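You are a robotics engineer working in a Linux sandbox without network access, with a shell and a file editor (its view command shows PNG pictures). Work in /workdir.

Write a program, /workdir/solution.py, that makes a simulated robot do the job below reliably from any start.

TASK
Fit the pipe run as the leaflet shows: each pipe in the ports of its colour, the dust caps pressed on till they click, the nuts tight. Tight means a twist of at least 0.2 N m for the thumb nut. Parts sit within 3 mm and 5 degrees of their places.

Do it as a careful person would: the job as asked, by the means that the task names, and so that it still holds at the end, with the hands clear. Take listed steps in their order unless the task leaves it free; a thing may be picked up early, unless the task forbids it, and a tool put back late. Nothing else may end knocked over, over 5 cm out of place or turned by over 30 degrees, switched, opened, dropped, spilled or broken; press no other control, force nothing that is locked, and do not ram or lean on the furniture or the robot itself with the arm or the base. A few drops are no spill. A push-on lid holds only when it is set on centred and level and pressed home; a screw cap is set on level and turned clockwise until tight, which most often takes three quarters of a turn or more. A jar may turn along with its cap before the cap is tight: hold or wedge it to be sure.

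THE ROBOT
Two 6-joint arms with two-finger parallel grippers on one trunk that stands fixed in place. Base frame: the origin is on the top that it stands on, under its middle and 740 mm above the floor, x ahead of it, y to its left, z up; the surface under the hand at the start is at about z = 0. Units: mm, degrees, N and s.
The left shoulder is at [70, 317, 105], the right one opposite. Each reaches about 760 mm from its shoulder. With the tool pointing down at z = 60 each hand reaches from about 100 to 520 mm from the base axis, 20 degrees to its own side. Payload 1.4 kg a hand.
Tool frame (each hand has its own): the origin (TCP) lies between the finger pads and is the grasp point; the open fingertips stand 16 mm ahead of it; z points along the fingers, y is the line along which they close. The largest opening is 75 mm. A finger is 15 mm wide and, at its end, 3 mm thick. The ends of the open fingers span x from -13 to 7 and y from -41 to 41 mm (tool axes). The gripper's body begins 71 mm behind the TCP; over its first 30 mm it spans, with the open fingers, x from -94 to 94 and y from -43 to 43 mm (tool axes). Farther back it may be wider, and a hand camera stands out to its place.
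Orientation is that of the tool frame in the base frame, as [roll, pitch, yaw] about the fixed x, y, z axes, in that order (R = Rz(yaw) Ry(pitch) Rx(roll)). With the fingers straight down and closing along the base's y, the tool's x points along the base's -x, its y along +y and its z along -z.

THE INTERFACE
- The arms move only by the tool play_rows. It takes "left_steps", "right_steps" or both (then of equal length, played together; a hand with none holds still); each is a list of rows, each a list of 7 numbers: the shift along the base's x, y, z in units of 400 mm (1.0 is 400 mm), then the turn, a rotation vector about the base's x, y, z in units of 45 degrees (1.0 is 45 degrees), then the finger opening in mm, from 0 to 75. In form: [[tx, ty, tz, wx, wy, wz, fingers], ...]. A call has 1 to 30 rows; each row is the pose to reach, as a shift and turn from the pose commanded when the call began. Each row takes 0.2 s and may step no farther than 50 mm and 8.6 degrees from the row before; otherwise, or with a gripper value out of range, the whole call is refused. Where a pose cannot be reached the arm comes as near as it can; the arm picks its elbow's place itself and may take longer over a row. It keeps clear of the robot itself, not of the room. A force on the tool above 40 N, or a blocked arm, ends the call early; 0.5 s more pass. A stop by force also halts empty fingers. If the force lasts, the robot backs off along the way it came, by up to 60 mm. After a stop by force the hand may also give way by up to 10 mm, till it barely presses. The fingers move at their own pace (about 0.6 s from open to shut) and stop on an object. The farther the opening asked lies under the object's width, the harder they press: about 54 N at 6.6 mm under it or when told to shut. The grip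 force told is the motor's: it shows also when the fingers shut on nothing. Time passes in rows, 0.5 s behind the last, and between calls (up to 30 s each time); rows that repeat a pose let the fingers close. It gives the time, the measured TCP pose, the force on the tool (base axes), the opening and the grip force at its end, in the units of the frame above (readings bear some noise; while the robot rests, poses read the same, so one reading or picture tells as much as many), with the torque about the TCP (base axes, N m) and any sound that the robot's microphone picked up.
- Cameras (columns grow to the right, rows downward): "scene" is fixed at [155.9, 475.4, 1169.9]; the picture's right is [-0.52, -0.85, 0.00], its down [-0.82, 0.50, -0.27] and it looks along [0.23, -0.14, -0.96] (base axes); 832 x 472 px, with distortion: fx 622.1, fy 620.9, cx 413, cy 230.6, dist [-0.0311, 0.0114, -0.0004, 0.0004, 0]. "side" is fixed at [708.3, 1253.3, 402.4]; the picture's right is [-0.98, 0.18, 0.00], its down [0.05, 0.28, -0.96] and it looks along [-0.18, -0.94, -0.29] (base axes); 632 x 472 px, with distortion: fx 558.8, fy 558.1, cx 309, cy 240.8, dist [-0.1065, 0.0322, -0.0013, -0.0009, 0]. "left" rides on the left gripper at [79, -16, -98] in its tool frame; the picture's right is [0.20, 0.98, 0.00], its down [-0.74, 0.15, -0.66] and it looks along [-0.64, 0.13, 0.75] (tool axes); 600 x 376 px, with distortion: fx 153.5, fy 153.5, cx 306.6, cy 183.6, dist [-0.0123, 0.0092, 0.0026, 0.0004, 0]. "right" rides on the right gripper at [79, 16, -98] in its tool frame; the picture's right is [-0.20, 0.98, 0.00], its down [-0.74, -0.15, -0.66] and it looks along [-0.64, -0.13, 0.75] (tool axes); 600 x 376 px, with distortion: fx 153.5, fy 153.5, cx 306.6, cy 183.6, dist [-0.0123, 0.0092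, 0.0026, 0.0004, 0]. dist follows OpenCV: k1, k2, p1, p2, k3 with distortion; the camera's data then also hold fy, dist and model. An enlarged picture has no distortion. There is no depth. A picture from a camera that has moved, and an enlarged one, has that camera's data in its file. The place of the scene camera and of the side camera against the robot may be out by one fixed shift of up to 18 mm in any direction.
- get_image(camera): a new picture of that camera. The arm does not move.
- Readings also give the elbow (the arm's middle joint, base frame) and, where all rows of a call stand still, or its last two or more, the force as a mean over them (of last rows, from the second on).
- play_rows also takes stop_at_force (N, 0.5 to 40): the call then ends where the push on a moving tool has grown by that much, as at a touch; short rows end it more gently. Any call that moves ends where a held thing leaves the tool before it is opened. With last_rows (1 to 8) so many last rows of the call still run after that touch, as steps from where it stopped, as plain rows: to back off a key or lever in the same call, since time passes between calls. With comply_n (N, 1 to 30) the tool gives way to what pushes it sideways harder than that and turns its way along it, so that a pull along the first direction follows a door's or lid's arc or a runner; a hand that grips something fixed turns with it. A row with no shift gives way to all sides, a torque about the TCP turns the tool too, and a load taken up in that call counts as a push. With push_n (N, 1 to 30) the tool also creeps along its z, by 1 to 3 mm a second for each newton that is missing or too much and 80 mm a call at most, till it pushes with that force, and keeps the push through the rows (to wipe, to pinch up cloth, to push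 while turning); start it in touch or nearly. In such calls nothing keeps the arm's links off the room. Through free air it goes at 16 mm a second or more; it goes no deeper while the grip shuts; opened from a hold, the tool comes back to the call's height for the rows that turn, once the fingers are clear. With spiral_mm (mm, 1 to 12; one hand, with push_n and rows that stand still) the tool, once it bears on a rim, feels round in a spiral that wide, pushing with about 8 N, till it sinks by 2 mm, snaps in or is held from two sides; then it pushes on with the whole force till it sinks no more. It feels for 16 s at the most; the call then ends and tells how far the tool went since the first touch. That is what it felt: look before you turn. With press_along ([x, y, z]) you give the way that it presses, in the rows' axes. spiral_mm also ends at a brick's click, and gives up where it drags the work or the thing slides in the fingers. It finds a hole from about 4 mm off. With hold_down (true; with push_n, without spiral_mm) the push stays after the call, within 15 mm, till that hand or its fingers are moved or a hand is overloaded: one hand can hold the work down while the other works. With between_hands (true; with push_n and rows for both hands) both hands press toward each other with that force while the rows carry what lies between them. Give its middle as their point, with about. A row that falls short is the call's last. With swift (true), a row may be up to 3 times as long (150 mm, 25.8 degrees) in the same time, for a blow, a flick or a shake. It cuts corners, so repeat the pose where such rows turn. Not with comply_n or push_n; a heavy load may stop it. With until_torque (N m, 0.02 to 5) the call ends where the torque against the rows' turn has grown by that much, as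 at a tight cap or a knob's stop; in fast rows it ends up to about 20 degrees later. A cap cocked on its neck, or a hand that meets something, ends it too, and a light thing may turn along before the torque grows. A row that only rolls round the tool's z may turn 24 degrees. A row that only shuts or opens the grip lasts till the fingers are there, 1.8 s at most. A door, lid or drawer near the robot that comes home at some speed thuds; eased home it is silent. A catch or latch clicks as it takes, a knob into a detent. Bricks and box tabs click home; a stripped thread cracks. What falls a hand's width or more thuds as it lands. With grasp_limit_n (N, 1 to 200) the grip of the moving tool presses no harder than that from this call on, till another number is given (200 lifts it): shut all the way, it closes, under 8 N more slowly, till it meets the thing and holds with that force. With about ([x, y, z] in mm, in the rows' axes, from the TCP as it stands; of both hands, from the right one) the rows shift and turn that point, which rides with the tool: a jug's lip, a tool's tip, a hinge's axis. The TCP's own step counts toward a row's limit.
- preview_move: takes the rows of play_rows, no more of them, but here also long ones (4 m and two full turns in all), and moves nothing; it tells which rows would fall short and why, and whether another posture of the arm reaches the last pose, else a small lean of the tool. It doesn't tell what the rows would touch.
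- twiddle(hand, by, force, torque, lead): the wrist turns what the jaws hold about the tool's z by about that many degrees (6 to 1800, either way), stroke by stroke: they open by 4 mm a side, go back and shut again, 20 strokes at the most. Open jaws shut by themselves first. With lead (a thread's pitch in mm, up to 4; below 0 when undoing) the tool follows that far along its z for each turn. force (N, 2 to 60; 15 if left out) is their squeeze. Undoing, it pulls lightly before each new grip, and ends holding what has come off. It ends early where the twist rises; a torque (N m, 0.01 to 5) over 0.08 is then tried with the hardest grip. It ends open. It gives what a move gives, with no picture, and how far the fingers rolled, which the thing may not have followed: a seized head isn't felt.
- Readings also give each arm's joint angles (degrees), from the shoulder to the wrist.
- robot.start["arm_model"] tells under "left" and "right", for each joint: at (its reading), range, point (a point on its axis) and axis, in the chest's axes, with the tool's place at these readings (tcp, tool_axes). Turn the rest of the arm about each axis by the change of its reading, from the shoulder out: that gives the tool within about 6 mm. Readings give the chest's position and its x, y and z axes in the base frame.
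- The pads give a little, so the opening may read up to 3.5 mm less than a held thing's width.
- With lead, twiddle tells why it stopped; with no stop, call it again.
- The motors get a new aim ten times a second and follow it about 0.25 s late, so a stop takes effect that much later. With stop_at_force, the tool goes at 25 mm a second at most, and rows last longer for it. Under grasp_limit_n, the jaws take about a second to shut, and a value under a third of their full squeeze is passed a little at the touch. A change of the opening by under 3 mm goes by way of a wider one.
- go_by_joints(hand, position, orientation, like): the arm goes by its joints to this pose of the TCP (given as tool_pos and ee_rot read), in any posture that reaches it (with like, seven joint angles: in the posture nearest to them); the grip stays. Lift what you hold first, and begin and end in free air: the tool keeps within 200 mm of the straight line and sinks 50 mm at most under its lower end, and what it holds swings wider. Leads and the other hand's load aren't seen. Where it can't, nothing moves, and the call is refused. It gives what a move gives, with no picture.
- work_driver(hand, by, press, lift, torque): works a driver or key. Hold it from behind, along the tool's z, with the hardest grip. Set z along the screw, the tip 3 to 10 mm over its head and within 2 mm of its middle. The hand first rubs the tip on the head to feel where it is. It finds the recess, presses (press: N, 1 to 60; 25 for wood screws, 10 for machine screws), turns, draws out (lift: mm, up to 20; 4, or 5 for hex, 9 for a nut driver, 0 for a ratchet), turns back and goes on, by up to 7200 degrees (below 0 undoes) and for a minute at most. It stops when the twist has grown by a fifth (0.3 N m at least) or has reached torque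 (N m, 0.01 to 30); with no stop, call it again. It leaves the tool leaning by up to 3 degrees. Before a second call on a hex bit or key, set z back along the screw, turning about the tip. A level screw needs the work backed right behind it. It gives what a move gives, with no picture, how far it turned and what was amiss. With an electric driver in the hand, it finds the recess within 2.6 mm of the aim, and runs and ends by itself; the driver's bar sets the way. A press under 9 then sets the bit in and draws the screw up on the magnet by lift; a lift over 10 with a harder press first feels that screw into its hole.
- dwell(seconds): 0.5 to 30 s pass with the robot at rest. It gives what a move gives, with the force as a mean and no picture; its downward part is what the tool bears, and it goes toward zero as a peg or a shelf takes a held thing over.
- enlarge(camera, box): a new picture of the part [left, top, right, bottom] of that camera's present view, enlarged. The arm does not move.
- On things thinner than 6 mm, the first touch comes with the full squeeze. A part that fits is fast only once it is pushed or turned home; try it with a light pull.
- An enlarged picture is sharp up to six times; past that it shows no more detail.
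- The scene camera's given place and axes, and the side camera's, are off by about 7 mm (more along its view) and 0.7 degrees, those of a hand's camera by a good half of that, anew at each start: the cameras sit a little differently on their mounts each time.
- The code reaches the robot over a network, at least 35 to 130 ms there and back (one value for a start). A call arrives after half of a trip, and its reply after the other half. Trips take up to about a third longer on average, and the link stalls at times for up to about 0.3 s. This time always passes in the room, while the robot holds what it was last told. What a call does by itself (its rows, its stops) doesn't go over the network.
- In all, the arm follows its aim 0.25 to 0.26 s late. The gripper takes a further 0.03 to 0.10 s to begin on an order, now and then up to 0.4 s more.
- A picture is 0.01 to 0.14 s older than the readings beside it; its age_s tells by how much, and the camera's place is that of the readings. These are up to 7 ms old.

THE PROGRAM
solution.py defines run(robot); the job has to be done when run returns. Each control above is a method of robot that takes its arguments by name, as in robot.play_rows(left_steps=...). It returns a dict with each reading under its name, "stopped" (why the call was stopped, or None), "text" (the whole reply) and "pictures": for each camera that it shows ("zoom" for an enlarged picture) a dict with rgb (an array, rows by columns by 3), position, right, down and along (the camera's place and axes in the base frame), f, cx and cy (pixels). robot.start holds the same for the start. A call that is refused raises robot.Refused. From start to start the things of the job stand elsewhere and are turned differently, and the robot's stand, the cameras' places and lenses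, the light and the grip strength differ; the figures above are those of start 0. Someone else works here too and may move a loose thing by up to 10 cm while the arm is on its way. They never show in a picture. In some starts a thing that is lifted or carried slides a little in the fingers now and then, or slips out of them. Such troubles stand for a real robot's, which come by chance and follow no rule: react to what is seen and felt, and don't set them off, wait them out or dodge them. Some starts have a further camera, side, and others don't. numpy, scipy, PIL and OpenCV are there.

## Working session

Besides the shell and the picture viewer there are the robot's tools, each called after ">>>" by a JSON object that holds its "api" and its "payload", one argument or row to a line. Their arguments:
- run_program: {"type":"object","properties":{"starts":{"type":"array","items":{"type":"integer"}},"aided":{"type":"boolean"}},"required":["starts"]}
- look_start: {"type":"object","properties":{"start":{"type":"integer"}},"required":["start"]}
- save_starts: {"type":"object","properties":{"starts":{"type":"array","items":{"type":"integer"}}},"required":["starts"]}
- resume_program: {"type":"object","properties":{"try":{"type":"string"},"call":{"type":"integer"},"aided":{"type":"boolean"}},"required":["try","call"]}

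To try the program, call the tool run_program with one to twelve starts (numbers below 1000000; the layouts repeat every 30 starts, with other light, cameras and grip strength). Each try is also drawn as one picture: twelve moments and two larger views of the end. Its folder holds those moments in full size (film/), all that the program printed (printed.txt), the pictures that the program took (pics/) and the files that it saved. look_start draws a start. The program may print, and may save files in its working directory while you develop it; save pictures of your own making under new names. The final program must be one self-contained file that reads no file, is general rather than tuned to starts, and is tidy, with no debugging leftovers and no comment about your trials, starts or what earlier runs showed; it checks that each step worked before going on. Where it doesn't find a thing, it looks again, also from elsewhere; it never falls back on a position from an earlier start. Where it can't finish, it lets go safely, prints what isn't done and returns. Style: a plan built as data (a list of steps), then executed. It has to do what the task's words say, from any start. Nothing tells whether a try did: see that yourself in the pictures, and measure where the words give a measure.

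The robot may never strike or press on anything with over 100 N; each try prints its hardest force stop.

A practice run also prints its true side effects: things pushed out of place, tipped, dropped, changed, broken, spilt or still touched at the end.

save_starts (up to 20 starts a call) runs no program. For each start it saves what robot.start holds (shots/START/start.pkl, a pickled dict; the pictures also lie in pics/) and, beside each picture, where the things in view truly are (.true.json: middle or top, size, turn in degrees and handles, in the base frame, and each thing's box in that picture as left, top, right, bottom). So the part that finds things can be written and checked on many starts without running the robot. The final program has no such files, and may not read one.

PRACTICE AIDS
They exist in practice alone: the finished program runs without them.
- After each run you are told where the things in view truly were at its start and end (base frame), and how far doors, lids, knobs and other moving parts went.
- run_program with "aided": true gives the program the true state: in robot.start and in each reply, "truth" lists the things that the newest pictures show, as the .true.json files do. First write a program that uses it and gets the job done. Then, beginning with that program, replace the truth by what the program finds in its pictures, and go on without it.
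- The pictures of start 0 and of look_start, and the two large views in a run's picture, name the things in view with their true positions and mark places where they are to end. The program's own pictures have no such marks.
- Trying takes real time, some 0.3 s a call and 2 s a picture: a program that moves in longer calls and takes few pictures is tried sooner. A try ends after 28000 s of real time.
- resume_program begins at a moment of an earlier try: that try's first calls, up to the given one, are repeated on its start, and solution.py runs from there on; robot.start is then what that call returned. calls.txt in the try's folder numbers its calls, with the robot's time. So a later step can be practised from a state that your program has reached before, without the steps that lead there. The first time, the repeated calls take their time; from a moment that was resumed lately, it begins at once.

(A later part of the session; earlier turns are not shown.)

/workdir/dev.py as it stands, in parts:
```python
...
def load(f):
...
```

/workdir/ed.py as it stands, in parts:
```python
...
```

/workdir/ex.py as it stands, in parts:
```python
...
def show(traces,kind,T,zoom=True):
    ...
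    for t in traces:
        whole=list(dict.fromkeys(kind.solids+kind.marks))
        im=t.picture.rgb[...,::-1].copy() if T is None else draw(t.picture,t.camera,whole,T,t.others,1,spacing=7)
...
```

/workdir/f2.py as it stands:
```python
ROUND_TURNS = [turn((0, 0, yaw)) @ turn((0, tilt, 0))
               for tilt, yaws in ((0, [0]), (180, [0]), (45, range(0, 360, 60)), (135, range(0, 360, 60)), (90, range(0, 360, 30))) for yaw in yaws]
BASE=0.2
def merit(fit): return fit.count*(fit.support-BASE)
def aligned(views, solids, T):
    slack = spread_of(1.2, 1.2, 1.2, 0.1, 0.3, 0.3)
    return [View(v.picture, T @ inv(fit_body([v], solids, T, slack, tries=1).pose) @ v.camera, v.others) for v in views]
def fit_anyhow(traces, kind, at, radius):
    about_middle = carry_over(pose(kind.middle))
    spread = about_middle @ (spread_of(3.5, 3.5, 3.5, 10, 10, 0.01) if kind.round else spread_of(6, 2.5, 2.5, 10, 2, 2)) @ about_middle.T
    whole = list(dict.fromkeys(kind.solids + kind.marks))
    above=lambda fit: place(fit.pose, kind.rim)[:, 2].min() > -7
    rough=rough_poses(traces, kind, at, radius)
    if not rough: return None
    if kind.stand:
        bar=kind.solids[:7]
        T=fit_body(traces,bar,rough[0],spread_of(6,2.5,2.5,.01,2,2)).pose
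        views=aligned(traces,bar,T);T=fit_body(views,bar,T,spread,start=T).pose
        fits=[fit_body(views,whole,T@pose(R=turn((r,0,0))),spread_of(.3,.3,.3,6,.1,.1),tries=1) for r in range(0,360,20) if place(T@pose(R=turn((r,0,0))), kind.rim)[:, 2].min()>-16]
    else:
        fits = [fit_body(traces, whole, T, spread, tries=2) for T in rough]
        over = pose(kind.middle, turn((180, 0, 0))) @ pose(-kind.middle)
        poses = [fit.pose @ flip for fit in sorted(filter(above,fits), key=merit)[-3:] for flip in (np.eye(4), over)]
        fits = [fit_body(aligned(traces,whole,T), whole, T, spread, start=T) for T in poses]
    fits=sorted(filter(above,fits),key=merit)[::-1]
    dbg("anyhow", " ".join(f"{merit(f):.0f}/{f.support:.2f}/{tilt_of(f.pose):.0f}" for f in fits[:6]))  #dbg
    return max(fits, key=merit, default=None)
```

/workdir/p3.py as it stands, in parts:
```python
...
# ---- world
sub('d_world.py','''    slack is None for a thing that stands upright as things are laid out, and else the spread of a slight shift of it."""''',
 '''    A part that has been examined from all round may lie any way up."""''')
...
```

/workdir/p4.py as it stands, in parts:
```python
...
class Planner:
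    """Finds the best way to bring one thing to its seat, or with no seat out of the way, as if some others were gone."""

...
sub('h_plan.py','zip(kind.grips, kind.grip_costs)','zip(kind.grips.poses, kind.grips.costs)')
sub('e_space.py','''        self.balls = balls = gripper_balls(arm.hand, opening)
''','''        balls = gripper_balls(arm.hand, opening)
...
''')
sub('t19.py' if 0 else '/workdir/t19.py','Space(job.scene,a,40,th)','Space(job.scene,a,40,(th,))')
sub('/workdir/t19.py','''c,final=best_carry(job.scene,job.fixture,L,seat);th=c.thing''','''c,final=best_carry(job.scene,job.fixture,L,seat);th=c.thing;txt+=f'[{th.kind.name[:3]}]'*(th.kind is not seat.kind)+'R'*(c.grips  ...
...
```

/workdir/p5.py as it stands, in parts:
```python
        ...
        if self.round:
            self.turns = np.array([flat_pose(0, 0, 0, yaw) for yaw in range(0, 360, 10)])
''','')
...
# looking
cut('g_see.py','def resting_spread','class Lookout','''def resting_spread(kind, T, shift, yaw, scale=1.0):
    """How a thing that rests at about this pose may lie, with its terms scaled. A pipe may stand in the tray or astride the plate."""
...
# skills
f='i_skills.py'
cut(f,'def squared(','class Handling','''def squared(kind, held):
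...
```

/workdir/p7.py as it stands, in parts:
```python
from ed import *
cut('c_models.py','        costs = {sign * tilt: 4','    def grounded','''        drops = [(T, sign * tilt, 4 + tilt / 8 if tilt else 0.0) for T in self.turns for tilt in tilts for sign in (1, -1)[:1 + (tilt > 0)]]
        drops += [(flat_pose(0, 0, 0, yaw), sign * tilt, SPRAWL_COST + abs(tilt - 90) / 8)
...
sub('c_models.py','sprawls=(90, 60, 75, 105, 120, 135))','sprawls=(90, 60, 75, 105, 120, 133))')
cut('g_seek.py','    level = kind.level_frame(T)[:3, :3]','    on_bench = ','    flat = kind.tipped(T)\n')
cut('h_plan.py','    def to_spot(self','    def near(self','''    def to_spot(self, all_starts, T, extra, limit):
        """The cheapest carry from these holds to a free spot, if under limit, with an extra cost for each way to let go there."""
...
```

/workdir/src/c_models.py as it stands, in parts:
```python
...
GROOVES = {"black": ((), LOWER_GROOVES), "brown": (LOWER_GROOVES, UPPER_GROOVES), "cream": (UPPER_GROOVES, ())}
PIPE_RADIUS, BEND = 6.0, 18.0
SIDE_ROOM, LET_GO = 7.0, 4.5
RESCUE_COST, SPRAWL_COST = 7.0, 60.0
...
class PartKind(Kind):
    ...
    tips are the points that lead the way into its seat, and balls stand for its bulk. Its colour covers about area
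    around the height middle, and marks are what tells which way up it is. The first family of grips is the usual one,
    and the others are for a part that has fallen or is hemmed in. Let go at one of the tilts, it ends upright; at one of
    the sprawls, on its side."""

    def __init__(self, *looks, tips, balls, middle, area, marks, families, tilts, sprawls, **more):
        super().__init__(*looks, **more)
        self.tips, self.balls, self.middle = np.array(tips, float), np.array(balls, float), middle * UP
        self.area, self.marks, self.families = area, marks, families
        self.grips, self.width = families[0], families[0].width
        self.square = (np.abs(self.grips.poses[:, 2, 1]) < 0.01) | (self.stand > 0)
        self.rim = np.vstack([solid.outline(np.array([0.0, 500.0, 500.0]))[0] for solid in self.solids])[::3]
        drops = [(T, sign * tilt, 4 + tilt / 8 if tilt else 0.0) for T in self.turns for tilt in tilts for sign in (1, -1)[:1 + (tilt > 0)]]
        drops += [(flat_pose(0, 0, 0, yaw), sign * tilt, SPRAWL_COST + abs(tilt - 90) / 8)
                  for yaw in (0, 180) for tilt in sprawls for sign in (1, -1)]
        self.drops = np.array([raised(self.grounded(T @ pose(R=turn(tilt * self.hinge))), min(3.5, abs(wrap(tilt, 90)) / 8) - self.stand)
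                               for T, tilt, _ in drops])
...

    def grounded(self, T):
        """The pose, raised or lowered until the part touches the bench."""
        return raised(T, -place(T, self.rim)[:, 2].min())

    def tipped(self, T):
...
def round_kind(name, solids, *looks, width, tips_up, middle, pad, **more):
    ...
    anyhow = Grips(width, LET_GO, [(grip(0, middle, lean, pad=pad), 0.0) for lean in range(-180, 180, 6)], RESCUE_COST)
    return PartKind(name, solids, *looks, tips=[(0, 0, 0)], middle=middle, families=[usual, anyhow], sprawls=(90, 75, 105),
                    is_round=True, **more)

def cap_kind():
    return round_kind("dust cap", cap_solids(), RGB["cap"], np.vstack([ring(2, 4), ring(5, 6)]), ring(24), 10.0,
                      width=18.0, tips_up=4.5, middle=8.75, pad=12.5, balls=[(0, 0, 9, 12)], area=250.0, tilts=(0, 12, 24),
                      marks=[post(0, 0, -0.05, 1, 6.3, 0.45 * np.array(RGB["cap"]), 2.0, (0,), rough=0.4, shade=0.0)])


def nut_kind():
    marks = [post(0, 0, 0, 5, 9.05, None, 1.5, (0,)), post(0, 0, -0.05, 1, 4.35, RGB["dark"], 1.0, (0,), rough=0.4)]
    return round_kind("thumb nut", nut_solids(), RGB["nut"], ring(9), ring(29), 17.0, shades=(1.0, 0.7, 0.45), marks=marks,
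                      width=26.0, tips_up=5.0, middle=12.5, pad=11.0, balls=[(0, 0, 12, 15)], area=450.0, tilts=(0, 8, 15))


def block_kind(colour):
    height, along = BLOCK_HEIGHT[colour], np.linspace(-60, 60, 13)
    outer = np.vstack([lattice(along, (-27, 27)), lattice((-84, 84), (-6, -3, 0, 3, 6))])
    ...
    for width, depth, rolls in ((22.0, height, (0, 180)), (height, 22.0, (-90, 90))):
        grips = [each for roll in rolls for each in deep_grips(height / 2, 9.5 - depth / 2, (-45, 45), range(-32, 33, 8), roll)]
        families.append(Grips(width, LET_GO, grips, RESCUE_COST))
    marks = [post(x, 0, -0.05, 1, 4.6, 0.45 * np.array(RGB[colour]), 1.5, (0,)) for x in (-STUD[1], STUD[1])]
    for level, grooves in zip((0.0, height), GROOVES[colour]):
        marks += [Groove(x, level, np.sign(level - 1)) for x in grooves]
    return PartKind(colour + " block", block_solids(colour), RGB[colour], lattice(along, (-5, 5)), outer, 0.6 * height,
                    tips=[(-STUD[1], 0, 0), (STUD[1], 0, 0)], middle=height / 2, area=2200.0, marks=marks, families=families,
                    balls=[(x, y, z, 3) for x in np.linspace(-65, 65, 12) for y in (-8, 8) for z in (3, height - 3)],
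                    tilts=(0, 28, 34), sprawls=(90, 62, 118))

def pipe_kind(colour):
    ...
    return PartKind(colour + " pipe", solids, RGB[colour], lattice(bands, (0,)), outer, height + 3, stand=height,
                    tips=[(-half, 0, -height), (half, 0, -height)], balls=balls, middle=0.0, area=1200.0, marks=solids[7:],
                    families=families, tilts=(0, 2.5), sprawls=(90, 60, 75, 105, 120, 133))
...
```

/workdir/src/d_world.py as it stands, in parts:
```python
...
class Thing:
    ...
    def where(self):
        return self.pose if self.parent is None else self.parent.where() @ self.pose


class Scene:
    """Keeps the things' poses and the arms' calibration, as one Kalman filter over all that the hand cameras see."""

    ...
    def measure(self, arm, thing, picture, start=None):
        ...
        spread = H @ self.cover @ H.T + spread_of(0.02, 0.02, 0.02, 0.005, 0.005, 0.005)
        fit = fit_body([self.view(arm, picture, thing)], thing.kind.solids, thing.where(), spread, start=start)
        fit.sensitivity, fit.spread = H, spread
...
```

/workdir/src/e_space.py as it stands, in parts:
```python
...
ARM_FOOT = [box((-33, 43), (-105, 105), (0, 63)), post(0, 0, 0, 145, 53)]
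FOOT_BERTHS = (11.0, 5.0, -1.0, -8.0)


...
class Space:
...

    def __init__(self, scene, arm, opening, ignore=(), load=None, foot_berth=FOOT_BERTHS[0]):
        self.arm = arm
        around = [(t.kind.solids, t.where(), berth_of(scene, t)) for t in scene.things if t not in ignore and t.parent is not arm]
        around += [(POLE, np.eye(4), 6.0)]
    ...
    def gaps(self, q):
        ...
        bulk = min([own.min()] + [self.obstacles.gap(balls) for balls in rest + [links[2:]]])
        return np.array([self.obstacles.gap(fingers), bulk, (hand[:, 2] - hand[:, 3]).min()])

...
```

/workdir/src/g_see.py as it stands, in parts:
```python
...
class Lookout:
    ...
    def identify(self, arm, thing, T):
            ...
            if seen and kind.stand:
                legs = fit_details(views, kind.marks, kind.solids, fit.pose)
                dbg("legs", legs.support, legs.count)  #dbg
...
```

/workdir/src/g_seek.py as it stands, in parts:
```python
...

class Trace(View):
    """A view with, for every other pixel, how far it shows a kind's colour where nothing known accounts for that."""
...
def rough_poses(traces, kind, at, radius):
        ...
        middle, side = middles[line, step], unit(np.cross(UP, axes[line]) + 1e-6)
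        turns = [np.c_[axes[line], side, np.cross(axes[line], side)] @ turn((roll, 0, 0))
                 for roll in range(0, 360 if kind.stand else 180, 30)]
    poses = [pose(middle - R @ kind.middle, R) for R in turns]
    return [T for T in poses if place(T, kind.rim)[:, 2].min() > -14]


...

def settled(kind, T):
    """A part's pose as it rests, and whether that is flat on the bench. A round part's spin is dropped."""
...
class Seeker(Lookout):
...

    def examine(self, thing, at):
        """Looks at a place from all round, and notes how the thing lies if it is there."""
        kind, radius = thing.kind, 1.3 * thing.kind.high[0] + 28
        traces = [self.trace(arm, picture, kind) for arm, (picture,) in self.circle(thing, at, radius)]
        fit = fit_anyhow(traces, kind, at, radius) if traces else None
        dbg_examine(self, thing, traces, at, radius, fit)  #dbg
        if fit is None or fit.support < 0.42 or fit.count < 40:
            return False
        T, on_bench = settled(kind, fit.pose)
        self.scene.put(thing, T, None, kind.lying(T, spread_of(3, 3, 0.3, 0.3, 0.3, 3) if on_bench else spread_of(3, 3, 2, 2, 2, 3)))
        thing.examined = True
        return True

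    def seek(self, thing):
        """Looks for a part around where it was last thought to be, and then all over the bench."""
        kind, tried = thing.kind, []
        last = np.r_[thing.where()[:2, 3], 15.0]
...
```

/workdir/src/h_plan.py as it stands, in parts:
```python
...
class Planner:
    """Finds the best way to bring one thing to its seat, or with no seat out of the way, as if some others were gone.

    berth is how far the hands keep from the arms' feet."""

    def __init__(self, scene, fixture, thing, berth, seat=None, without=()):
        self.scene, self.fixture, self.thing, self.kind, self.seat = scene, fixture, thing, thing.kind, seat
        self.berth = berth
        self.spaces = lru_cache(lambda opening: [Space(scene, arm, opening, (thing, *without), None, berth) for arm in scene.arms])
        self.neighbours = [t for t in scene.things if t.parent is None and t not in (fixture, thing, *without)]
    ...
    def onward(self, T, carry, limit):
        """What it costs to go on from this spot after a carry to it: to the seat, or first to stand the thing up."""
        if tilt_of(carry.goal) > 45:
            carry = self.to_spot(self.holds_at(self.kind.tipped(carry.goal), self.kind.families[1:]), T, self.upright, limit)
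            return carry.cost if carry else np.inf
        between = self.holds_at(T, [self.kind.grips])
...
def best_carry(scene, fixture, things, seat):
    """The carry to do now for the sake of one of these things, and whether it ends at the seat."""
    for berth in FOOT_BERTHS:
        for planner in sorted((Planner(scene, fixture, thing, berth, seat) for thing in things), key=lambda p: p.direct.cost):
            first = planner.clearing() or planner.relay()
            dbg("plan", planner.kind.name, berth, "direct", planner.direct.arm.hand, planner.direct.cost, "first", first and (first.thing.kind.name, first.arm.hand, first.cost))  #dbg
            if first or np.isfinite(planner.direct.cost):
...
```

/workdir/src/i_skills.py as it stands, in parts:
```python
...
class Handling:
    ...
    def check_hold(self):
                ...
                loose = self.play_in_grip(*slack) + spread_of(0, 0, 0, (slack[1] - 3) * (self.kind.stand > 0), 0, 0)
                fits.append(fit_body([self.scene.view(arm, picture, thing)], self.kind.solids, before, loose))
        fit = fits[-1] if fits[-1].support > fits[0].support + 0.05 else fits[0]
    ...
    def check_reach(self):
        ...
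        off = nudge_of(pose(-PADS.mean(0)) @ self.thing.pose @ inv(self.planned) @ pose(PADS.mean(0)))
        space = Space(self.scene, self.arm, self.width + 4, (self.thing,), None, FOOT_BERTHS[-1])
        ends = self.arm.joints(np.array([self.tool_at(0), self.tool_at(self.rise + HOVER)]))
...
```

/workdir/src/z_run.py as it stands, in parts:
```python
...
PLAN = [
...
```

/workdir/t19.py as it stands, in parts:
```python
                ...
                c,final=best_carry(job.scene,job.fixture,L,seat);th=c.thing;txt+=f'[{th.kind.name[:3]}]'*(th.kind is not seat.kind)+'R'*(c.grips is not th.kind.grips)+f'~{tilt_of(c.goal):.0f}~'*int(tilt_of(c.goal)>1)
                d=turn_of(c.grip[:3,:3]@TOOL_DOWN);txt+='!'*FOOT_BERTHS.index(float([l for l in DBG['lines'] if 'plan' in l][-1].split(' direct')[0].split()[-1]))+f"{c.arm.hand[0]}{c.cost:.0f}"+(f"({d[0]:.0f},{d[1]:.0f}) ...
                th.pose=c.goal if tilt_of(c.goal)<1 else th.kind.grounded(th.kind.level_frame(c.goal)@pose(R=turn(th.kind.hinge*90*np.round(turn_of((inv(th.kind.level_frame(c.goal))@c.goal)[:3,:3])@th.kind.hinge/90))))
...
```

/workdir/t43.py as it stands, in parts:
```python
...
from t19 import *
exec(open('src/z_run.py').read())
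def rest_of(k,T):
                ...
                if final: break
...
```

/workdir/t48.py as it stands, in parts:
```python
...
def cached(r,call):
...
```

```bash
cd /workdir && rm f2.py && python3 - <<'EOF'
from ed import *
f='c_models.py'
sub(f,'''    around the height middle, and marks are what tells which way up it is. The first family''','''    around the height middle, and details are solids that also show which way up it is. The first family''')
sub(f,'middle, area, marks, families','middle, area, details, families')
sub(f,'self.area, self.marks, self.families = area, marks, families','self.area, self.details, self.families = area, details, families')
sub(f,'''        self.rim = np.vstack([solid.outline(np.array([0.0, 500.0, 500.0]))[0] for solid in self.solids])[::3]
''','''        eyes = 500.0 * np.array([(1, 1, 0), (1, 0, 1), (0, 1, 1), (0, 1, -1)])
        self.rim = np.vstack([solid.outline(eye)[0] for solid in self.solids for eye in eyes])[::7]
''')
cut(f,'def cap_kind','def block_kind','''def cap_kind():
    details = cap_solids() + [post(0, 0, -0.05, 1, 6.3, 0.45 * np.array(RGB["cap"]), 2.0, (0,), rough=0.4, shade=0.0)]
    return round_kind("dust cap", cap_solids(), RGB["cap"], np.vstack([ring(2, 4), ring(5, 6)]), ring(24), 10.0, details=details,
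                      width=18.0, tips_up=4.5, middle=8.75, pad=12.5, balls=[(0, 0, 9, 12)], area=250.0, tilts=(0, 12, 24))


def nut_kind():
    details = [post(0, 0, 6, 20, 13.3, RGB["nut"], lambda p: np.where(np.abs(p[:, 2] - 13) > 6.9, 1.0, 0.6), rough=0.9),
               post(0, 0, 0, 6, 8.5, RGB["nut"], 1.5, (0,), rough=0.5), post(0, 0, -0.05, 20.05, 4.35, RGB["dark"], 2.0, rough=0.4)]
    return round_kind("thumb nut", nut_solids(), RGB["nut"], ring(9), ring(29), 17.0, shades=(1.0, 0.7, 0.45), details=details,
                      width=26.0, tips_up=5.0, middle=12.5, pad=11.0, balls=[(0, 0, 12, 15)], area=450.0, tilts=(0, 8, 15))


''')
sub(f,'''    marks = [post(x, 0, -0.05, 1, 4.6, 0.45 * np.array(RGB[colour]), 1.5, (0,)) for x in (-STUD[1], STUD[1])]''','''    details = block_solids(colour) + [post(x, 0, -0.05, 1, 4.6, 0.45 * np.array(RGB[colour]), 1.5, (0,)) for x in (-STUD[1], STUD[1])]''')
sub(f,'        marks += [Groove','        details += [Groove')
sub(f,'area=2200.0, marks=marks','area=2200.0, details=details')
sub(f,'area=1200.0, marks=solids[7:]','area=1200.0, details=solids')
sub(f,'PIPE_RADIUS, BEND = 6.0, 18.0\n','PIPE_RADIUS, BEND, BAR, LEGS = 6.0, 18.0, slice(0, 7), slice(7, None)\n')
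sub('g_see.py','fit_details(views, kind.marks, kind.solids, fit.pose)','fit_details(views, kind.solids[LEGS], kind.solids, fit.pose)')
sub('d_world.py','''        return self.pose if self.parent is None else self.parent.where() @ self.pose
''','''        return self.pose if self.parent is None else self.parent.where() @ self.pose

    def solids(self):
        return self.kind.details if self.examined else self.kind.solids
''')
sub('d_world.py','[self.view(arm, picture, thing)], thing.kind.solids,','[self.view(arm, picture, thing)], thing.solids(),')
sub('i_skills.py','[self.scene.view(arm, picture, thing)], self.kind.solids, before','[self.scene.view(arm, picture, thing)], thing.solids(), before')
f='g_seek.py'
cut(f,'ROUND_TURNS =','class Trace','''ROUND_TURNS = [turn((0, 0, yaw)) @ turn((0, tilt, 0))
               for tilt, step in ((0, 360), (45, 60), (90, 30), (135, 60), (180, 360)) for yaw in range(0, 360, step)]


''')
sub(f,'''turn((roll, 0, 0))
                 for roll in range(0, 360 if kind.stand else 180, 30)]
    poses = [pose(middle - R @ kind.middle, R) for R in turns]
    return [T for T in poses if place(T, kind.rim)[:, 2].min() > -14]
''','''turn((roll, 0, 0)) for roll in range(0, 360, 30)]
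    poses = [pose(middle - R @ kind.middle, R) for R in turns]
    return [T for T in poses if kind.lowest(T) > -14]
''')
cut(f,'def fit_anyhow','def settled','''def aligned(views, solids, T):
    """The views, with each camera moved by the few millimetres that bring its picture onto a body at this pose."""
    slack = spread_of(1.2, 1.2, 1.2, 0.1, 0.3, 0.3)
    return [View(view.picture, T @ inv(fit_body([view], solids, T, slack, tries=1).pose) @ view.camera, view.others) for view in views]


def is_steady(kind, T, supports):
    """Whether the centre of a part at this pose lies over the points at which it touches the bench or these obstacles."""
    points = place(T, kind.rim)
    touching = points[np.minimum(points[:, 2], supports.distances(points).min(0)) < 4] - points.mean(0)
    return (touching[:, :2] @ ring(1.0).T).max(0, initial=-9).min() > -1


def fit_anyhow(traces, kind, at, radius):
    """The pose that the views show best for a part that lies any way up near this point, or None."""
    supports = Obstacles([(solids, T, 0.0) for solids, T in traces[-1].others])

    def merit(fit):
        likely = 0.87 + 0.1 * is_steady(kind, fit.pose, supports) + 0.03 * (abs(wrap(tilt_of(fit.pose), 90)) < 6)
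        return fit.count * (likely * fit.support - 0.2) if kind.lowest(fit.pose) > -7 else -np.inf
    about_middle = carry_over(pose(kind.middle))
    spread = about_middle @ (spread_of(3.5, 3.5, 3.5, 10, 10, 0.01) if kind.round else spread_of(6, 2.5, 2.5, 10, 2, 2)) @ about_middle.T
    poses = rough_poses(traces, kind, at, radius)
    if kind.stand and poses:
        bar = fit_body(traces, kind.solids[BAR], poses[0], spread_of(6, 2.5, 2.5, 0.01, 2, 2)).pose
        views = aligned(traces, kind.solids[BAR], bar)
        bar = fit_body(views, kind.solids[BAR], bar, spread, start=bar).pose
        poses = [bar @ pose(R=turn((roll + np.degrees(np.arctan2(-bar[2, 1], bar[2, 2])), 0, 0))) for roll in range(0, 360, 18)]
        fits = [fit_body(views, kind.solids, T, spread_of(0.3, 0.3, 0.3, 4, 0.1, 0.1), tries=1) for T in poses if kind.lowest(T) > -16]
    else:
        fits = sorted((fit_body(traces, kind.details, T, spread, tries=2) for T in poses), key=merit)[-3:]
        over = pose(kind.middle, turn((180, 0, 0))) @ pose(-kind.middle)
        poses = [fit.pose @ flip for fit in fits for flip in (np.eye(4), over)]
        fits = [fit_body(aligned(traces, kind.details, T), kind.details, T, spread, start=T) for T in poses]
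    dbg("anyhow", " ".join(f"{merit(f):.0f}/{f.support:.2f}/{tilt_of(f.pose):.0f}" for f in sorted(fits, key=merit)[::-1][:5]))  #dbg
    return max((fit for fit in fits if merit(fit) > 0), key=merit, default=None)


''')
sub('c_models.py','''    def grounded(self, T):
        """The pose, raised or lowered until the part touches the bench."""
        return raised(T, -place(T, self.rim)[:, 2].min())
''','''    def lowest(self, T):
        return place(T, self.rim)[:, 2].min()

    def grounded(self, T):
        """The pose, raised or lowered until the part touches the bench."""
        return raised(T, -self.lowest(T))
''')
sub('/workdir/ex.py','whole=list(dict.fromkeys(kind.solids+kind.marks))','whole=kind.details')
sub('/workdir/t48.py','(18,219):(424,-260,9,0)','(18,219):(424,-260,9,180)')
EOF
export OMP_NUM_THREADS=1; (python3 t48.py pipe,block all 0/1 > /tmp/a.txt 2>&1 &); python3 t48.py nut,cap all 0/1 > /tmp/b.txt 2>&1; sleep 30; cat /tmp/a.txt /tmp/b.txt | grep -v " T- "| cut -c1-120 | awk '{if ($0 ~ /BAD/) print; else printf "%s %s %s %s %s %s; ", $1,$2,$3,$4,$7,$8}'; echo; cat /tmp/a.txt /tmp/b.txt | grep " T- " | awk '{printf "%s %s %s %s; ", $1,$2,$7,$8}'
```

```text
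Still running in the background as job /tmp/bash_jobs.1000/61ac50809186 (pid 8806).
```

```bash
cat /tmp/bash_jobs.1000/61ac50809186/stdout /tmp/bash_jobs.1000/61ac50809186/stderr
```

```text
18:83 bro T0 t2 s0.42 n684; 18:99 bro T0 t0 s0.67 n824; 18:343 pur T90 t89 s0.58 n360; 18:387 pur T90 t90 s0.67 n484; 18:418 pur T5 t5 s0.76 n318; 0:108 yel T0 t0 s0.74 n746; 0:252 bro T0 t0 s0.70 n811; 3:81 blu T78 t68 d11 z15 s0.77 n773 BAD 426/0.77/68 415/0.71/176 401/0.74/72 396/0.70/162 388/0.70/144 4s
3:114 blu T0 t0 s0.83 n693; 3:400 bla T0 t0 s0.77 n822; 4:85 cre T0 t0 s0.82 n865; 4:117 cre T0 t0 s0.76 n774; 4:145 red T121 t123 s0.72 n658; 4:184 red T90 t89 s0.74 n645; 4:225 red T90 t91 s0.72 n600; 4:266 red T90 t89 s0.62 n688; 4:305 red T90 t91 s0.75 n720; 4:348 red T0 t0 s0.80 n661; 5:211 yel T10 t8 s0.73 n529; 5:398 bla T0 t0 s0.67 n747; 6:91 cre T90 t90 s0.72 n456; 6:189 red T0 t0 s0.85 n595; 7:82 cre T0 t2 s0.83 n627; 7:138 red T24 t24 s0.76 n670; 7:171 red T0 t0 s0.86 n534; 10:86 bro T180 7s  ; 10:143 gre T1 t1 s0.59 n517; 10:185 gre T0 t0 s0.75 n540; 12:117 cre T90 t93 s0.50 n591; 12:127 cre T90 t88 s0.59 n676; 12:150 cre T90 t90 s0.65 n506; 12:378 yel T90 t90 s0.67 n692; 12:415 yel T0 t0 s0.83 n618; 13:326 blu T84 t83 s0.71 n834; 13:360 blu T0 t1 s0.77 n553; 13:388 bro T0 t0 s0.73 n774; 15:203 blu T5 t94 d24 z47 s0.73 n697 BAD 367/0.73/94 367/0.74/5 350/0.73/21 342/0.72/19 333/0.68/107 3s
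15:257 bla T0 t0 s0.74 n617; 16:224 bla T0 t1 s0.68 n754; 16:248 gre T0 t0 s0.66 n582; 18:219 dus T180 t180 s0.68 n511; 0:134 thu T139 t137 s0.51 n472; 3:136 thu T180 t180 s0.62 n510; 3:323 dus T90 t90 s0.59 n366; 3:373 dus T0 t0 s0.82 n165; 4:374 thu T0 t1 s0.56 n552; 4:385 thu T0 t1 s0.55 n549; 4:412 dus T0 t1 s0.67 n228; 5:77 dus T180 t180 s0.71 n530; 5:113 dus T90 t89 s0.68 n318; 5:270 thu T180 t179 s0.58 n625; 6:122 dus T90 t89 s0.67 n388; 6:161 dus T0 t0 s0.65 n272; 7:114 dus T0 t1 s0.72 n258; 10:222 dus T0 t1 s0.78 n189; 10:247 thu T0 t1 s0.49 n564; 12:253 thu T0 t0 s0.56 n567; 12:439 dus T0 t1 s0.70 n263; 13:122 dus T0 t1 s0.73 n171; 13:154 dus T0 t1 s0.75 n159; 13:199 thu T90 t91 s0.26 n646; 15:283 thu T0 t2 s0.54 n574; 16:85 thu T0 t1 s0.50 n566; 16:276 dus T0 t1 s0.72 n258; 16:287 dus T0 t2 s0.67 n143; 
18:119 bro  ; 18:160 bro  ; 18:187 bro  ; 12:204 cre  ; 12:221 cre  ; 18:310 dus  ; 0:193 thu  ; 3:156 thu s0.26 n215; 3:169 thu  ; 3:185 thu s0.34 n213; 3:200 thu  ; 3:220 thu s0.37 n223; 3:268 thu s0.30 n242; 3:360 dus  ; 5:135 dus  ; 5:302 thu  ; 5:336 thu s0.35 n232; 5:345 thu s0.26 n232; 6:218 thu  ; 6:250 thu  ; 6:261 thu s0.54 n58; 6:286 thu  ; 6:296 thu s0.35 n238; 6:320 thu  ; 7:198 thu s0.56 n192; 10:212 dus s0.34 n260; 10:265 thu  ; 10:279 thu s0.21 n193; 10:322 thu  ; 12:295 thu s0.35 n214; 12:304 thu  ; 12:328 thu s0.36 n222; 12:495 dus  ; 13:218 thu  ; 13:238 thu  ; 13:246 thu  ; 13:297 thu  ; 15:96 dus s0.68 n262; 15:304 thu  ; 15:324 thu  ; 15:333 thu  ; 15:360 thu s0.35 n216; 16:97 thu  ; 16:144 thu s0.25 n93; 16:152 thu  ; 16:167 thu s0.29 n106; 16:196 thu  ; 
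```

```bash
cd /workdir && OMP_NUM_THREADS=1 python3 - <<'EOF'
from t48 import *
e,tr=exam('016_start10',86);k=K[e['kind']]
P=rough_poses(tr,k,e['at'],e['radius']);print(e['at'],[ (place(T,k.middle).round(),round(tilt_of(T))) for T in P[:2]],len(P));fit_anyhow(tr,k,e['at'],e['radius']);print(DBG['lines'][-2:])
ims=show(tr,k,P[0])
e,tr=exam('016_start13',199);k=K[e['kind']];ims+=show(tr,k,pickle.load(open('/tmp/fit_13_199.pkl','rb')))
e,tr=exam('016_start6',91);k=K[e['kind']];ims+=show(tr,k,pickle.load(open('/tmp/fit_6_91.pkl','rb')))
mont(ims,'v/a.png',4,.62)
EOF
```

```text
[ 312.82 -203.08   24.24] [(array([ 318., -204.,   34.]), 0), (array([ 318., -204.,   34.]), 30)] 12
['[0 0s] evidence 0.85', '[0 0s] anyhow -2/0.20/68 -3/0.20/67 -19/0.18/112 -28/0.17/115 -51/0.13/124']
```

View /workdir/v/a.png

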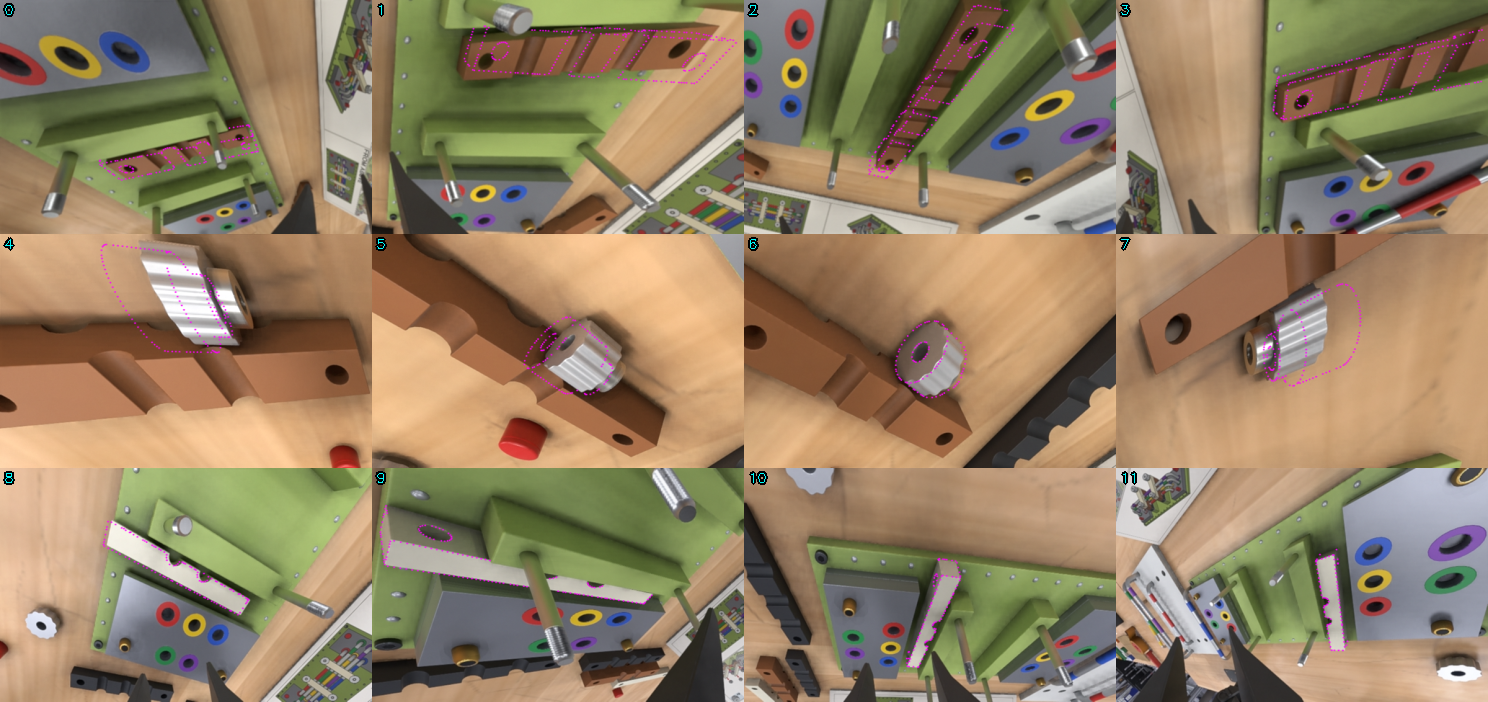

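```bash
cd /workdir && cat t33.py | head -20 && python3 - <<'EOF'
from ed import *
f='g_seek.py'
cut(f,'def is_steady','    about_middle =','''def clearances(kind, T, supports):
    """Points all over a part at this pose, and how far each is from the bench or the nearest of these obstacles."""
    points = place(T, kind.rim)
    return points, np.minimum(points[:, 2], supports.distances(points).min(0))


def sunk(kind, T, supports):
    """The pose, lowered until the part touches something."""
    for _ in range(6):
        T = raised(T, -max(0.0, clearances(kind, T, supports)[1].min() + 1.5))
    return T


def is_steady(kind, T, supports):
    """Whether the centre of a part at this pose lies over the points at which it touches something."""
    points, gaps = clearances(kind, T, supports)
    return ((points[gaps < 4] - points.mean(0))[:, :2] @ ring(1.0).T).max(0, initial=-9).min() > -1


def fit_anyhow(traces, kind, at, radius):
    """The pose that the views show best for a part that lies any way up near this point, or None."""
    supports = Obstacles([(solids, T, 0.0) for solids, T in traces[-1].others])

    def merit(fit):
        likely = 0.95 + 0.04 * is_steady(kind, fit.pose, supports) + 0.01 * (abs(wrap(tilt_of(fit.pose), 90)) < 8)
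        return fit.count * (likely * fit.support - 0.2) if kind.lowest(fit.pose) > -7 else -np.inf
''')
sub(f,'''        fits = sorted((fit_body(traces, kind.details, T, spread, tries=2) for T in poses), key=merit)[-3:]
''','''        poses += [low for T in poses for low in [sunk(kind, T, supports)] if low[2, 3] < T[2, 3] - 5]
        fits = sorted((fit_body(traces, kind.details, T, spread, tries=2) for T in poses), key=merit)[-3:]
''')
sub(f,'spread_of(6, 2.5, 2.5, 10, 2, 2)','spread_of(7, 3, 3, 10, 2, 2)')
cut(f,'    def examine','    def seek','''    def examine(self, thing, at):
        """Looks at a place from all round, and again at what seems to be the thing. Notes how it lies if it is there."""
        kind, radius, traces = thing.kind, 1.3 * thing.kind.high[0] + 28, []
        for least in (0.25, 0.44):
            traces += [self.trace(arm, picture, kind) for arm, (picture,) in self.circle(thing, at, radius)]
            fit = fit_anyhow(traces, kind, at, radius) if traces else None
            dbg_examine(self, thing, traces, at, radius, fit)  #dbg
            if fit is None or fit.support < least or fit.count < 20 * len(traces):
                return False
            at = place(fit.pose, kind.middle)
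        T, on_bench = settled(kind, fit.pose)
        self.scene.put(thing, T, None, kind.lying(T, spread_of(3, 3, 0.3, 0.3, 0.3, 3) if on_bench else spread_of(3, 3, 2, 2, 2, 3)))
        thing.examined = True
        return True

''')
EOF
cat > t51.py <<'EOF'
from t48 import *
for a in sys.argv[1:]:
    s,c=a.split(':');e,tr=exam('016_start'+s,int(c));k=K[e['kind']];t0=time.time();f=fit_anyhow(tr,k,e['at'],e['radius']);print(a,DBG['lines'][-1],f and place(f.pose,k.middle),round(time.time()-t0))
EOF
export OMP_NUM_THREADS=1; python3 t51.py 10:86 13:199 18:83 & python3 t51.py 3:81 15:203 0:108 13:360 12:117; wait; python3 -c "
from view import *
for s in (6,10,5,18,0): print(s,{c:v[0] for c,v in run_log(f'016_start{s}')['snaps'].items()})"
```

```text
from dev import *
from mock import Mock
def snap(r,call,s=0):
    S=pickle.load(open(f'/workdir/runs/{r}/log.pkl','rb'))['snaps']
    call=max(c for c in S if c<=call)
    return dbg_load(S[call][1],Counted(Mock(s)))
if __name__=='__main__':
    job=snap('013_start0',55)
    from t19 import true_base
    print(job.fixture.where()[:3,3],yaw_of(job.fixture.where()),true_base(0)[:3,3],yaw_of(true_base(0)),[a.rest for a in job.arms])
    cap=[p for p in job.parts if p.kind is KINDS['cap']][0]
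    for seat in cap_seats():
        P=Planner(job.scene,job.fixture,cap,seat)
        T=job.fixture.where()@seat.pose
        for h in P.ends:
            n0=np.isfinite(h.cost).sum()
            print(T[:3,3],h.space.arm.hand,n0,end=' ')
            if n0:
                G=np.array([min((h.space.gaps(q) for q in h.joints[(slice(None),)+tuple(at)]),key=lambda g:(g+BULK_ALLOWANCE).min()) for at in np.argwhere(np.isfinite(h.cost))])
                print(G[(G+BULK_ALLOWANCE).min(1).argmax()],end='')
3:81 [0 0s] anyhow 438/0.77/68 415/0.71/176 412/0.74/72 407/0.70/162 406/0.74/87 [362.96  -4.91  21.33] 2
15:203 [0 0s] anyhow 367/0.73/94 367/0.74/5 360/0.73/21 352/0.72/19 342/0.68/107 [406.9  525.88  45.78] 3
0:108 [0 0s] anyhow 405/0.74/0 395/0.73/91 393/0.77/37 392/0.74/139 389/0.74/73 [345.37 413.26  38.78] 3
13:360 [0 0s] anyhow 317/0.77/1 313/0.76/15 311/0.76/1 298/0.73/92 296/0.76/39 [156.21 619.6   37.55] 3
12:117 [0 0s] anyhow 176/0.52/92 174/0.52/92 157/0.52/91 103/0.40/89 67/0.33/88 [185.96   0.6   17.9 ] 7
10:86 [0 0s] anyhow 386/0.69/179 368/0.71/179 208/0.45/1 204/0.44/2 1/0.20/68 [ 314.91 -203.61   25.25] 8
13:199 [0 0s] anyhow 32/0.26/91 -11/0.18/50 -16/0.17/50 -26/0.17/91 -27/0.15/130 [264.95 -80.92  23.02] 13
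18:83 [0 0s] anyhow 301/0.63/0 283/0.61/1 160/0.43/2 129/0.40/180 118/0.38/179 [ 266.23 -484.06   14.29] 5
6 {59: np.str_('cream'), 92: np.str_('cap'), 123: 'cap sought', 161: np.str_('red'), 190: np.str_('nut'), 341: 'nut sought'}
10 {58: np.str_('brown'), 87: np.str_('green'), 144: np.str_('cap'), 223: np.str_('nut')}
5 {55: np.str_('cap'), 78: 'cap sought', 185: np.str_('yellow'), 212: 'yellow sought', 244: np.str_('nut'), 370: np.str_('black'), 399: 'black sought'}
18 {58: np.str_('brown'), 194: np.str_('cap'), 311: np.str_('purple'), 344: 'purple sought', 418: np.str_('nut')}
0 {56: np.str_('yellow'), 109: np.str_('nut'), 225: np.str_('brown'), 253: np.str_('cap')}
```

```bash
cd /workdir && python3 - <<'EOF'
from ed import *
f='g_seek.py'
cut(f,'def sunk','def fit_anyhow','''def landings(kind, T, supports):
    """The pose, and where it ends when lowered onto the next thing or onto the bench, as far as these differ."""
    low = T
    for _ in range(6):
        low = raised(low, -max(0.0, clearances(kind, low, supports)[1].min() + 1.5))
    return list({round(kind.lowest(each) / 8): each for each in (T, low, kind.grounded(T))}.values())


def is_steady(kind, T, supports):
    """Whether a part at this pose rests on something with its centre over it. Only an upright part can stand in a hole."""
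    points, gaps = clearances(kind, T, supports)
    borne = ((points[gaps < 4] - points.mean(0))[:, :2] @ ring(1.0).T).max(0, initial=-9).min() > -1
    return borne and (gaps.min() > -6 or tilt_of(T) < 10)


''')
sub(f,'''        poses += [low for T in poses for low in [sunk(kind, T, supports)] if low[2, 3] < T[2, 3] - 5]
''','''        poses = [each for T in poses for each in landings(kind, T, supports)]
''')
sub(f,'range(0, 360, 18)','range(0, 360, 10)')
sub(f,'spread_of(0.3, 0.3, 0.3, 4, 0.1, 0.1)','spread_of(0.3, 0.3, 0.3, 3, 0.1, 0.1)')
EOF
export OMP_NUM_THREADS=1; python3 t51.py 10:86 13:199 0:134 & python3 t51.py 3:81 15:203 0:108 13:360 12:117; wait
cat > t52.py <<'EOF'
# plan the recovery of examined things offline: python3 t52.py START:CALL(exam) ...
from t48 import *
from t33 import snap
exec(open('src/z_run.py').read())
for a in sys.argv[1:]:
    s,c=a.split(':');r='016_start'+s;e,tr=exam(r,int(c));k=K[e['kind']];job=snap(r,int(c),int(s))
    f=f'/tmp/pose_{s}_{c}.pkl'
    if not os.path.exists(f): pickle.dump(fit_anyhow(tr,k,e['at'],e['radius']).pose,open(f,'wb'))
    T=settled(k,pickle.load(open(f,'rb')))[0];known=[P for n,P in e['views'][0]['things'] if n==k.name]
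    th=[p for p in job.parts if p.kind is k and all(np.linalg.norm(p.where()[:3,3]-P[:3,3])>12 for P in known)][0]
    job.scene.put(th,T,None,np.eye(6));seat=[x for _,ss,_ in PLAN for x in ss if x.kind is k][0];txt='';t0=time.time()
    try:
        for i in range(6):
            c,final=best_carry(job.scene,job.fixture,[th],seat);t=c.thing
            txt+=f' [{t.kind.name[:3]}]'*(t is not th)+f' f{t.kind.families.index(c.grips)}{c.arm.hand[0]}{c.cost:.0f}~{tilt_of(c.goal):.0f}'
            if final: break
            t.pose=t.kind.tipped(c.goal)
    except Trouble as x: txt+=' FAIL'
    print(a,k.name,round(tilt_of(T)),txt,f'{time.time()-t0:.0f}s',flush=True)
EOF
python3 t52.py 10:86 6:91 12:150 13:199 & python3 t52.py 0:134 3:136 5:270 18:219 5:77; wait
```

```text
3:81 [0 0s] anyhow 447/0.77/80 415/0.71/176 413/0.78/68 409/0.72/80 408/0.71/160 [362.95  -4.88  21.31] 4
15:203 [0 0s] anyhow 367/0.74/5 357/0.73/11 354/0.72/11 353/0.71/88 351/0.72/21 [406.89 525.89  45.78] 5
0:108 [0 0s] anyhow 405/0.74/0 395/0.77/25 395/0.76/32 394/0.73/97 393/0.77/44 [345.37 413.26  38.78] 5
13:360 [0 0s] anyhow 314/0.76/14 311/0.76/1 309/0.75/1 307/0.75/1 298/0.76/25 [156.16 619.51  37.61] 5
12:117 [0 0s] anyhow 176/0.52/92 174/0.52/92 157/0.52/91 104/0.41/89 67/0.33/88 [185.96   0.6   17.9 ] 8
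10:86 [0 0s] anyhow 368/0.71/179 368/0.71/179 366/0.71/179 209/0.45/1 208/0.45/1 [ 314.99 -204.28   23.83] 13
13:199 [0 0s] anyhow 159/0.50/90 123/0.43/90 117/0.44/90 4/0.21/95 -11/0.18/90 [271.15 -83.38  15.28] 26
0:134 [0 0s] anyhow 142/0.51/137 142/0.50/137 138/0.49/137 53/0.33/44 53/0.33/45 [516.59 102.61  14.19] 20
10:86 brown block 179  FAIL 1s
0:134 thumb nut 137  FAIL 1s
6:91 cream block 90  FAIL 3s
12:150 cream block 90  f2l18~28 f0l2~0 0s
3:136 thumb nut 180  FAIL 3s
5:270 thumb nut 180  f1r74~105 f1r17~15 f0l3~0 3s
13:199 thumb nut 90  [bro] f0r4~0 f1l15~8 f0l3~0 4s
18:219 dust cap 180  f1r73~105 f1r15~24 f0r3~0 12s
5:77 dust cap 180  [red] f0l3~0 f1r72~105 f1r18~24 f0l3~0 19s
```

```bash
cd /workdir && python3 - <<'EOF'
from ed import *
sub('g_seek.py','likely = 0.95 + 0.04 * is_steady(kind, fit.pose, supports) + 0.01 *','likely = 0.94 + 0.04 * is_steady(kind, fit.pose, supports) + 0.02 *')
f='c_models.py'
sub(f,'''        drops += [(flat_pose(0, 0, 0, yaw), sign * tilt, SPRAWL_COST + abs(tilt - 90) / 8)
                  for yaw in (0, 180) for tilt in sprawls for sign in (1, -1)]
''','''        drops += [(flat_pose(0, 0, 0, yaw), sign * tilt, SPRAWL_COST * (1 + (tilt > 135)) + abs(wrap(tilt, 90)) / 8)
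                  for yaw in (0, 180) for tilt in sprawls for sign in (1, -1)]
''')
sub(f,'sprawls=(90, 75, 105),','sprawls=(90, 75, 105, 160, 180),')
sub(f,'sprawls=(90, 62, 118))','sprawls=(90, 62, 118, 180))')
sub(f,'the sprawls, on its side."""','the sprawls, on its side or its head."""')
sub('h_plan.py','''            carry = self.to_spot(self.holds_at(self.kind.tipped(carry.goal), self.kind.families[1:]), T, self.upright, limit)
''','''            better = np.where(self.kind.drop_costs < SPRAWL_COST * round(tilt_of(carry.goal) / 90), self.kind.drop_costs, np.inf)
            carry = self.to_spot(self.holds_at(self.kind.tipped(carry.goal), self.kind.families[1:]), T, better, limit)
''')
sub('h_plan.py','or first to stand the thing up."""','or first to turn the thing further up."""')
sub(f,'9.5 - depth / 2, (-45, 45), range(-32, 33, 8), roll)]','9.5 - depth / 2, (-58, -45, 45, 58), range(-40, 41, 8), roll)]')
EOF
cat >> t52.py <<'EOF'
    if 'FAIL' in txt:
        P=Planner(job.scene,job.fixture,th,-8,seat)
        for h in P.starts:
            I=np.argwhere(np.isfinite(Holds(h.space,h.grips,h.poses).cost))
            G=np.array([np.min([h.space.gaps(q) for q in h.stages(*i)],0) for i in I[::1+len(I)//150]]).reshape(-1,3)
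            print('  ',h.space.arm.hand,len(I),len(G) and G[G[:,:2].min(1).argmax()])
EOF
export OMP_NUM_THREADS=1; python3 t52.py 10:86 6:91 & python3 t52.py 0:134 3:136; wait
```

```text
0:134 thumb nut 137  FAIL 1s
10:86 brown block 179  FAIL 1s
   left 0 0
   right 0 0
   left 0 0
   right 32 [-0.76  0.53 25.19]
   left 0 0
   right 0 0
6:91 cream block 90  f2l26~28 f0l2~0 1s
   left 0 0
   right 0 0
   left 54 [-4.35  3.52  3.46]
   right 7 [-5.8   8.45 -0.95]
3:136 thumb nut 180  f1r140~160 f1r82~105 f1l18~15 f0r2~0 10s
```

```bash
cd /workdir && python3 - <<'EOF'
from ed import *
f='e_space.py'
sub(f,'FOOT_BERTHS = (11.0, 5.0, -1.0, -8.0)\n','''# From the most careful to the boldest: the berth given to the arms' feet, and how much less than usual to what is by the fingers.
CAUTIONS = ((11.0, 0.0), (5.0, 0.0), (-1.0, 0.0), (-8.0, 0.0), (-8.0, 3.0), (-8.0, 6.0))
''')
sub(f,'''load=None, foot_berth=FOOT_BERTHS[0]):
        self.arm = arm
''','''load=None, caution=CAUTIONS[0]):
        self.arm, (foot_berth, self.leeway) = arm, caution
''')
sub(f,'[self.obstacles.gap(fingers), bulk,','[self.obstacles.gap(fingers) + self.leeway, bulk,')
f='h_plan.py'
sub(f,'''as if some others were gone.

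    berth is how far the hands keep from the arms' feet."""''','''as if some others were gone."""''')
s=open('src/'+f).read().replace('self.berth','self.caution').replace('thing, berth, seat','thing, caution, seat').replace('= berth','= caution').replace('None, berth)','None, caution)').replace('for berth in FOOT_BERTHS','for caution in CAUTIONS').replace('name, berth, "direct"','name, CAUTIONS.index(caution), "direct"')
open('src/'+f,'w').write(s)
sub('i_skills.py','FOOT_BERTHS[-1]','CAUTIONS[3]')
sub('/workdir/t19.py',"FOOT_BERTHS.index(float([l for l in DBG['lines'] if 'plan' in l][-1].split(' direct')[0].split()[-1]))","int([l for l in DBG['lines'] if 'plan' in l][-1].split(' direct')[0].split()[-1])")
sub('/workdir/t52.py','th,-8,seat','th,CAUTIONS[3],seat')
EOF
grep -n "berth" src/h_plan.py; export OMP_NUM_THREADS=1; python3 t52.py 10:86 & python3 t52.py 0:134; wait
for s in 0 4 5 10 18 6; do echo "== $s"; grep -E "carry|TROUBLE|set down|RESULT|STOPPED" runs/016_start$s/log.txt | grep -B2 -A3 -E "tilt [1-9]|TROUBLE|STOPPED" | cut -c1-175 | head -14; done
```

```text
10:86 brown block 179  f1r80~118 f2r18~28 f0r2~0 5s
0:134 thumb nut 137  f1l136~180 f1l76~105 f1r14~8 f0l6~0 13s
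== 0
[253 403s] RESULT brown:ready0@403[435. 252.]t1
[253 403s] carry brown block left 0 [ 0. -8.  0.] [-1.25  0.   26.82] from [435. 252.  34.] to [-187.   -3.    0.] tilt 0.00
[263 445s] TROUBLE take no free way for the left arm
[275 466s] set down [ 1.7   0.7  -0.4   1.7   0.52 -0.84] 0.23
[280 474s] RESULT cap:take no free way for the left arm@474
== 4
== 5
[78 124s] carry dust cap right 1 [  -0. -144.   -0.] [-7.35  0.   -1.36] from [ 560. -427.   18.] to [  52. -562.   15.] tilt 105.00
[99 178s] set down [-0.98 -1.35 -0.37] 105.35
[185 339s] RESULT cap:LOST AGAIN@339[  51. -561.]t105
[212 391s] carry red pipe right 0 [-16.   0.   0.] [-82.     1.93   6.73] from [324. 160.  39.] to [ 253. -680.   39.] tilt 0.00
== 10
[87 126s] TROUBLE carry0 no way found to bring the brown block to its place
[87 126s] RESULT brown:FAILED@126[ 315. -205.]t179
[87 126s] carry red pipe right 0 [0. 0. 0.] [-66.   0.   7.] from [243. -91.  40.] to [  36. -682.   39.] tilt 0.00
[108 173s] set down [ 0.02  1.43  0.42  0.02  1.44 -0.02] 0.48
--
[171 329s] set down [-3.73 -1.89 -3.31 -3.77 -2.58 -8.04] 1.11
[223 451s] RESULT cap:ready0@451[302. -80.]t1
[335 710s] TROUBLE seek the right arm fell short
[335 710s] RESULT nut:FAILED@710[ 371. -478.]t1
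== 18
[404 766s] set down [-3.71 -0.48 14.48 -3.86 -0.29  5.71] 1.90
[418 795s] RESULT purple:ready2@795[ 142. -620.]t5
[421 806s] TROUBLE take the thumb nut is not where it was
[423 809s] RESULT nut:take the thumb nut is not where it was@809[ 206. -449.]t0
== 6
[92 142s] TROUBLE carry0 no way found to bring the cream block to its place
[92 142s] RESULT cream:FAILED@142[275.  64.]t92
[123 212s] carry dust cap right 1 [ 0. 36.  0.] [ 7.35  0.   18.86] from [306. -17.  43.] to [103. -98.   0.] tilt 0.00
[145 271s] set down [-0.57  0.21 -0.81] 1.85
```

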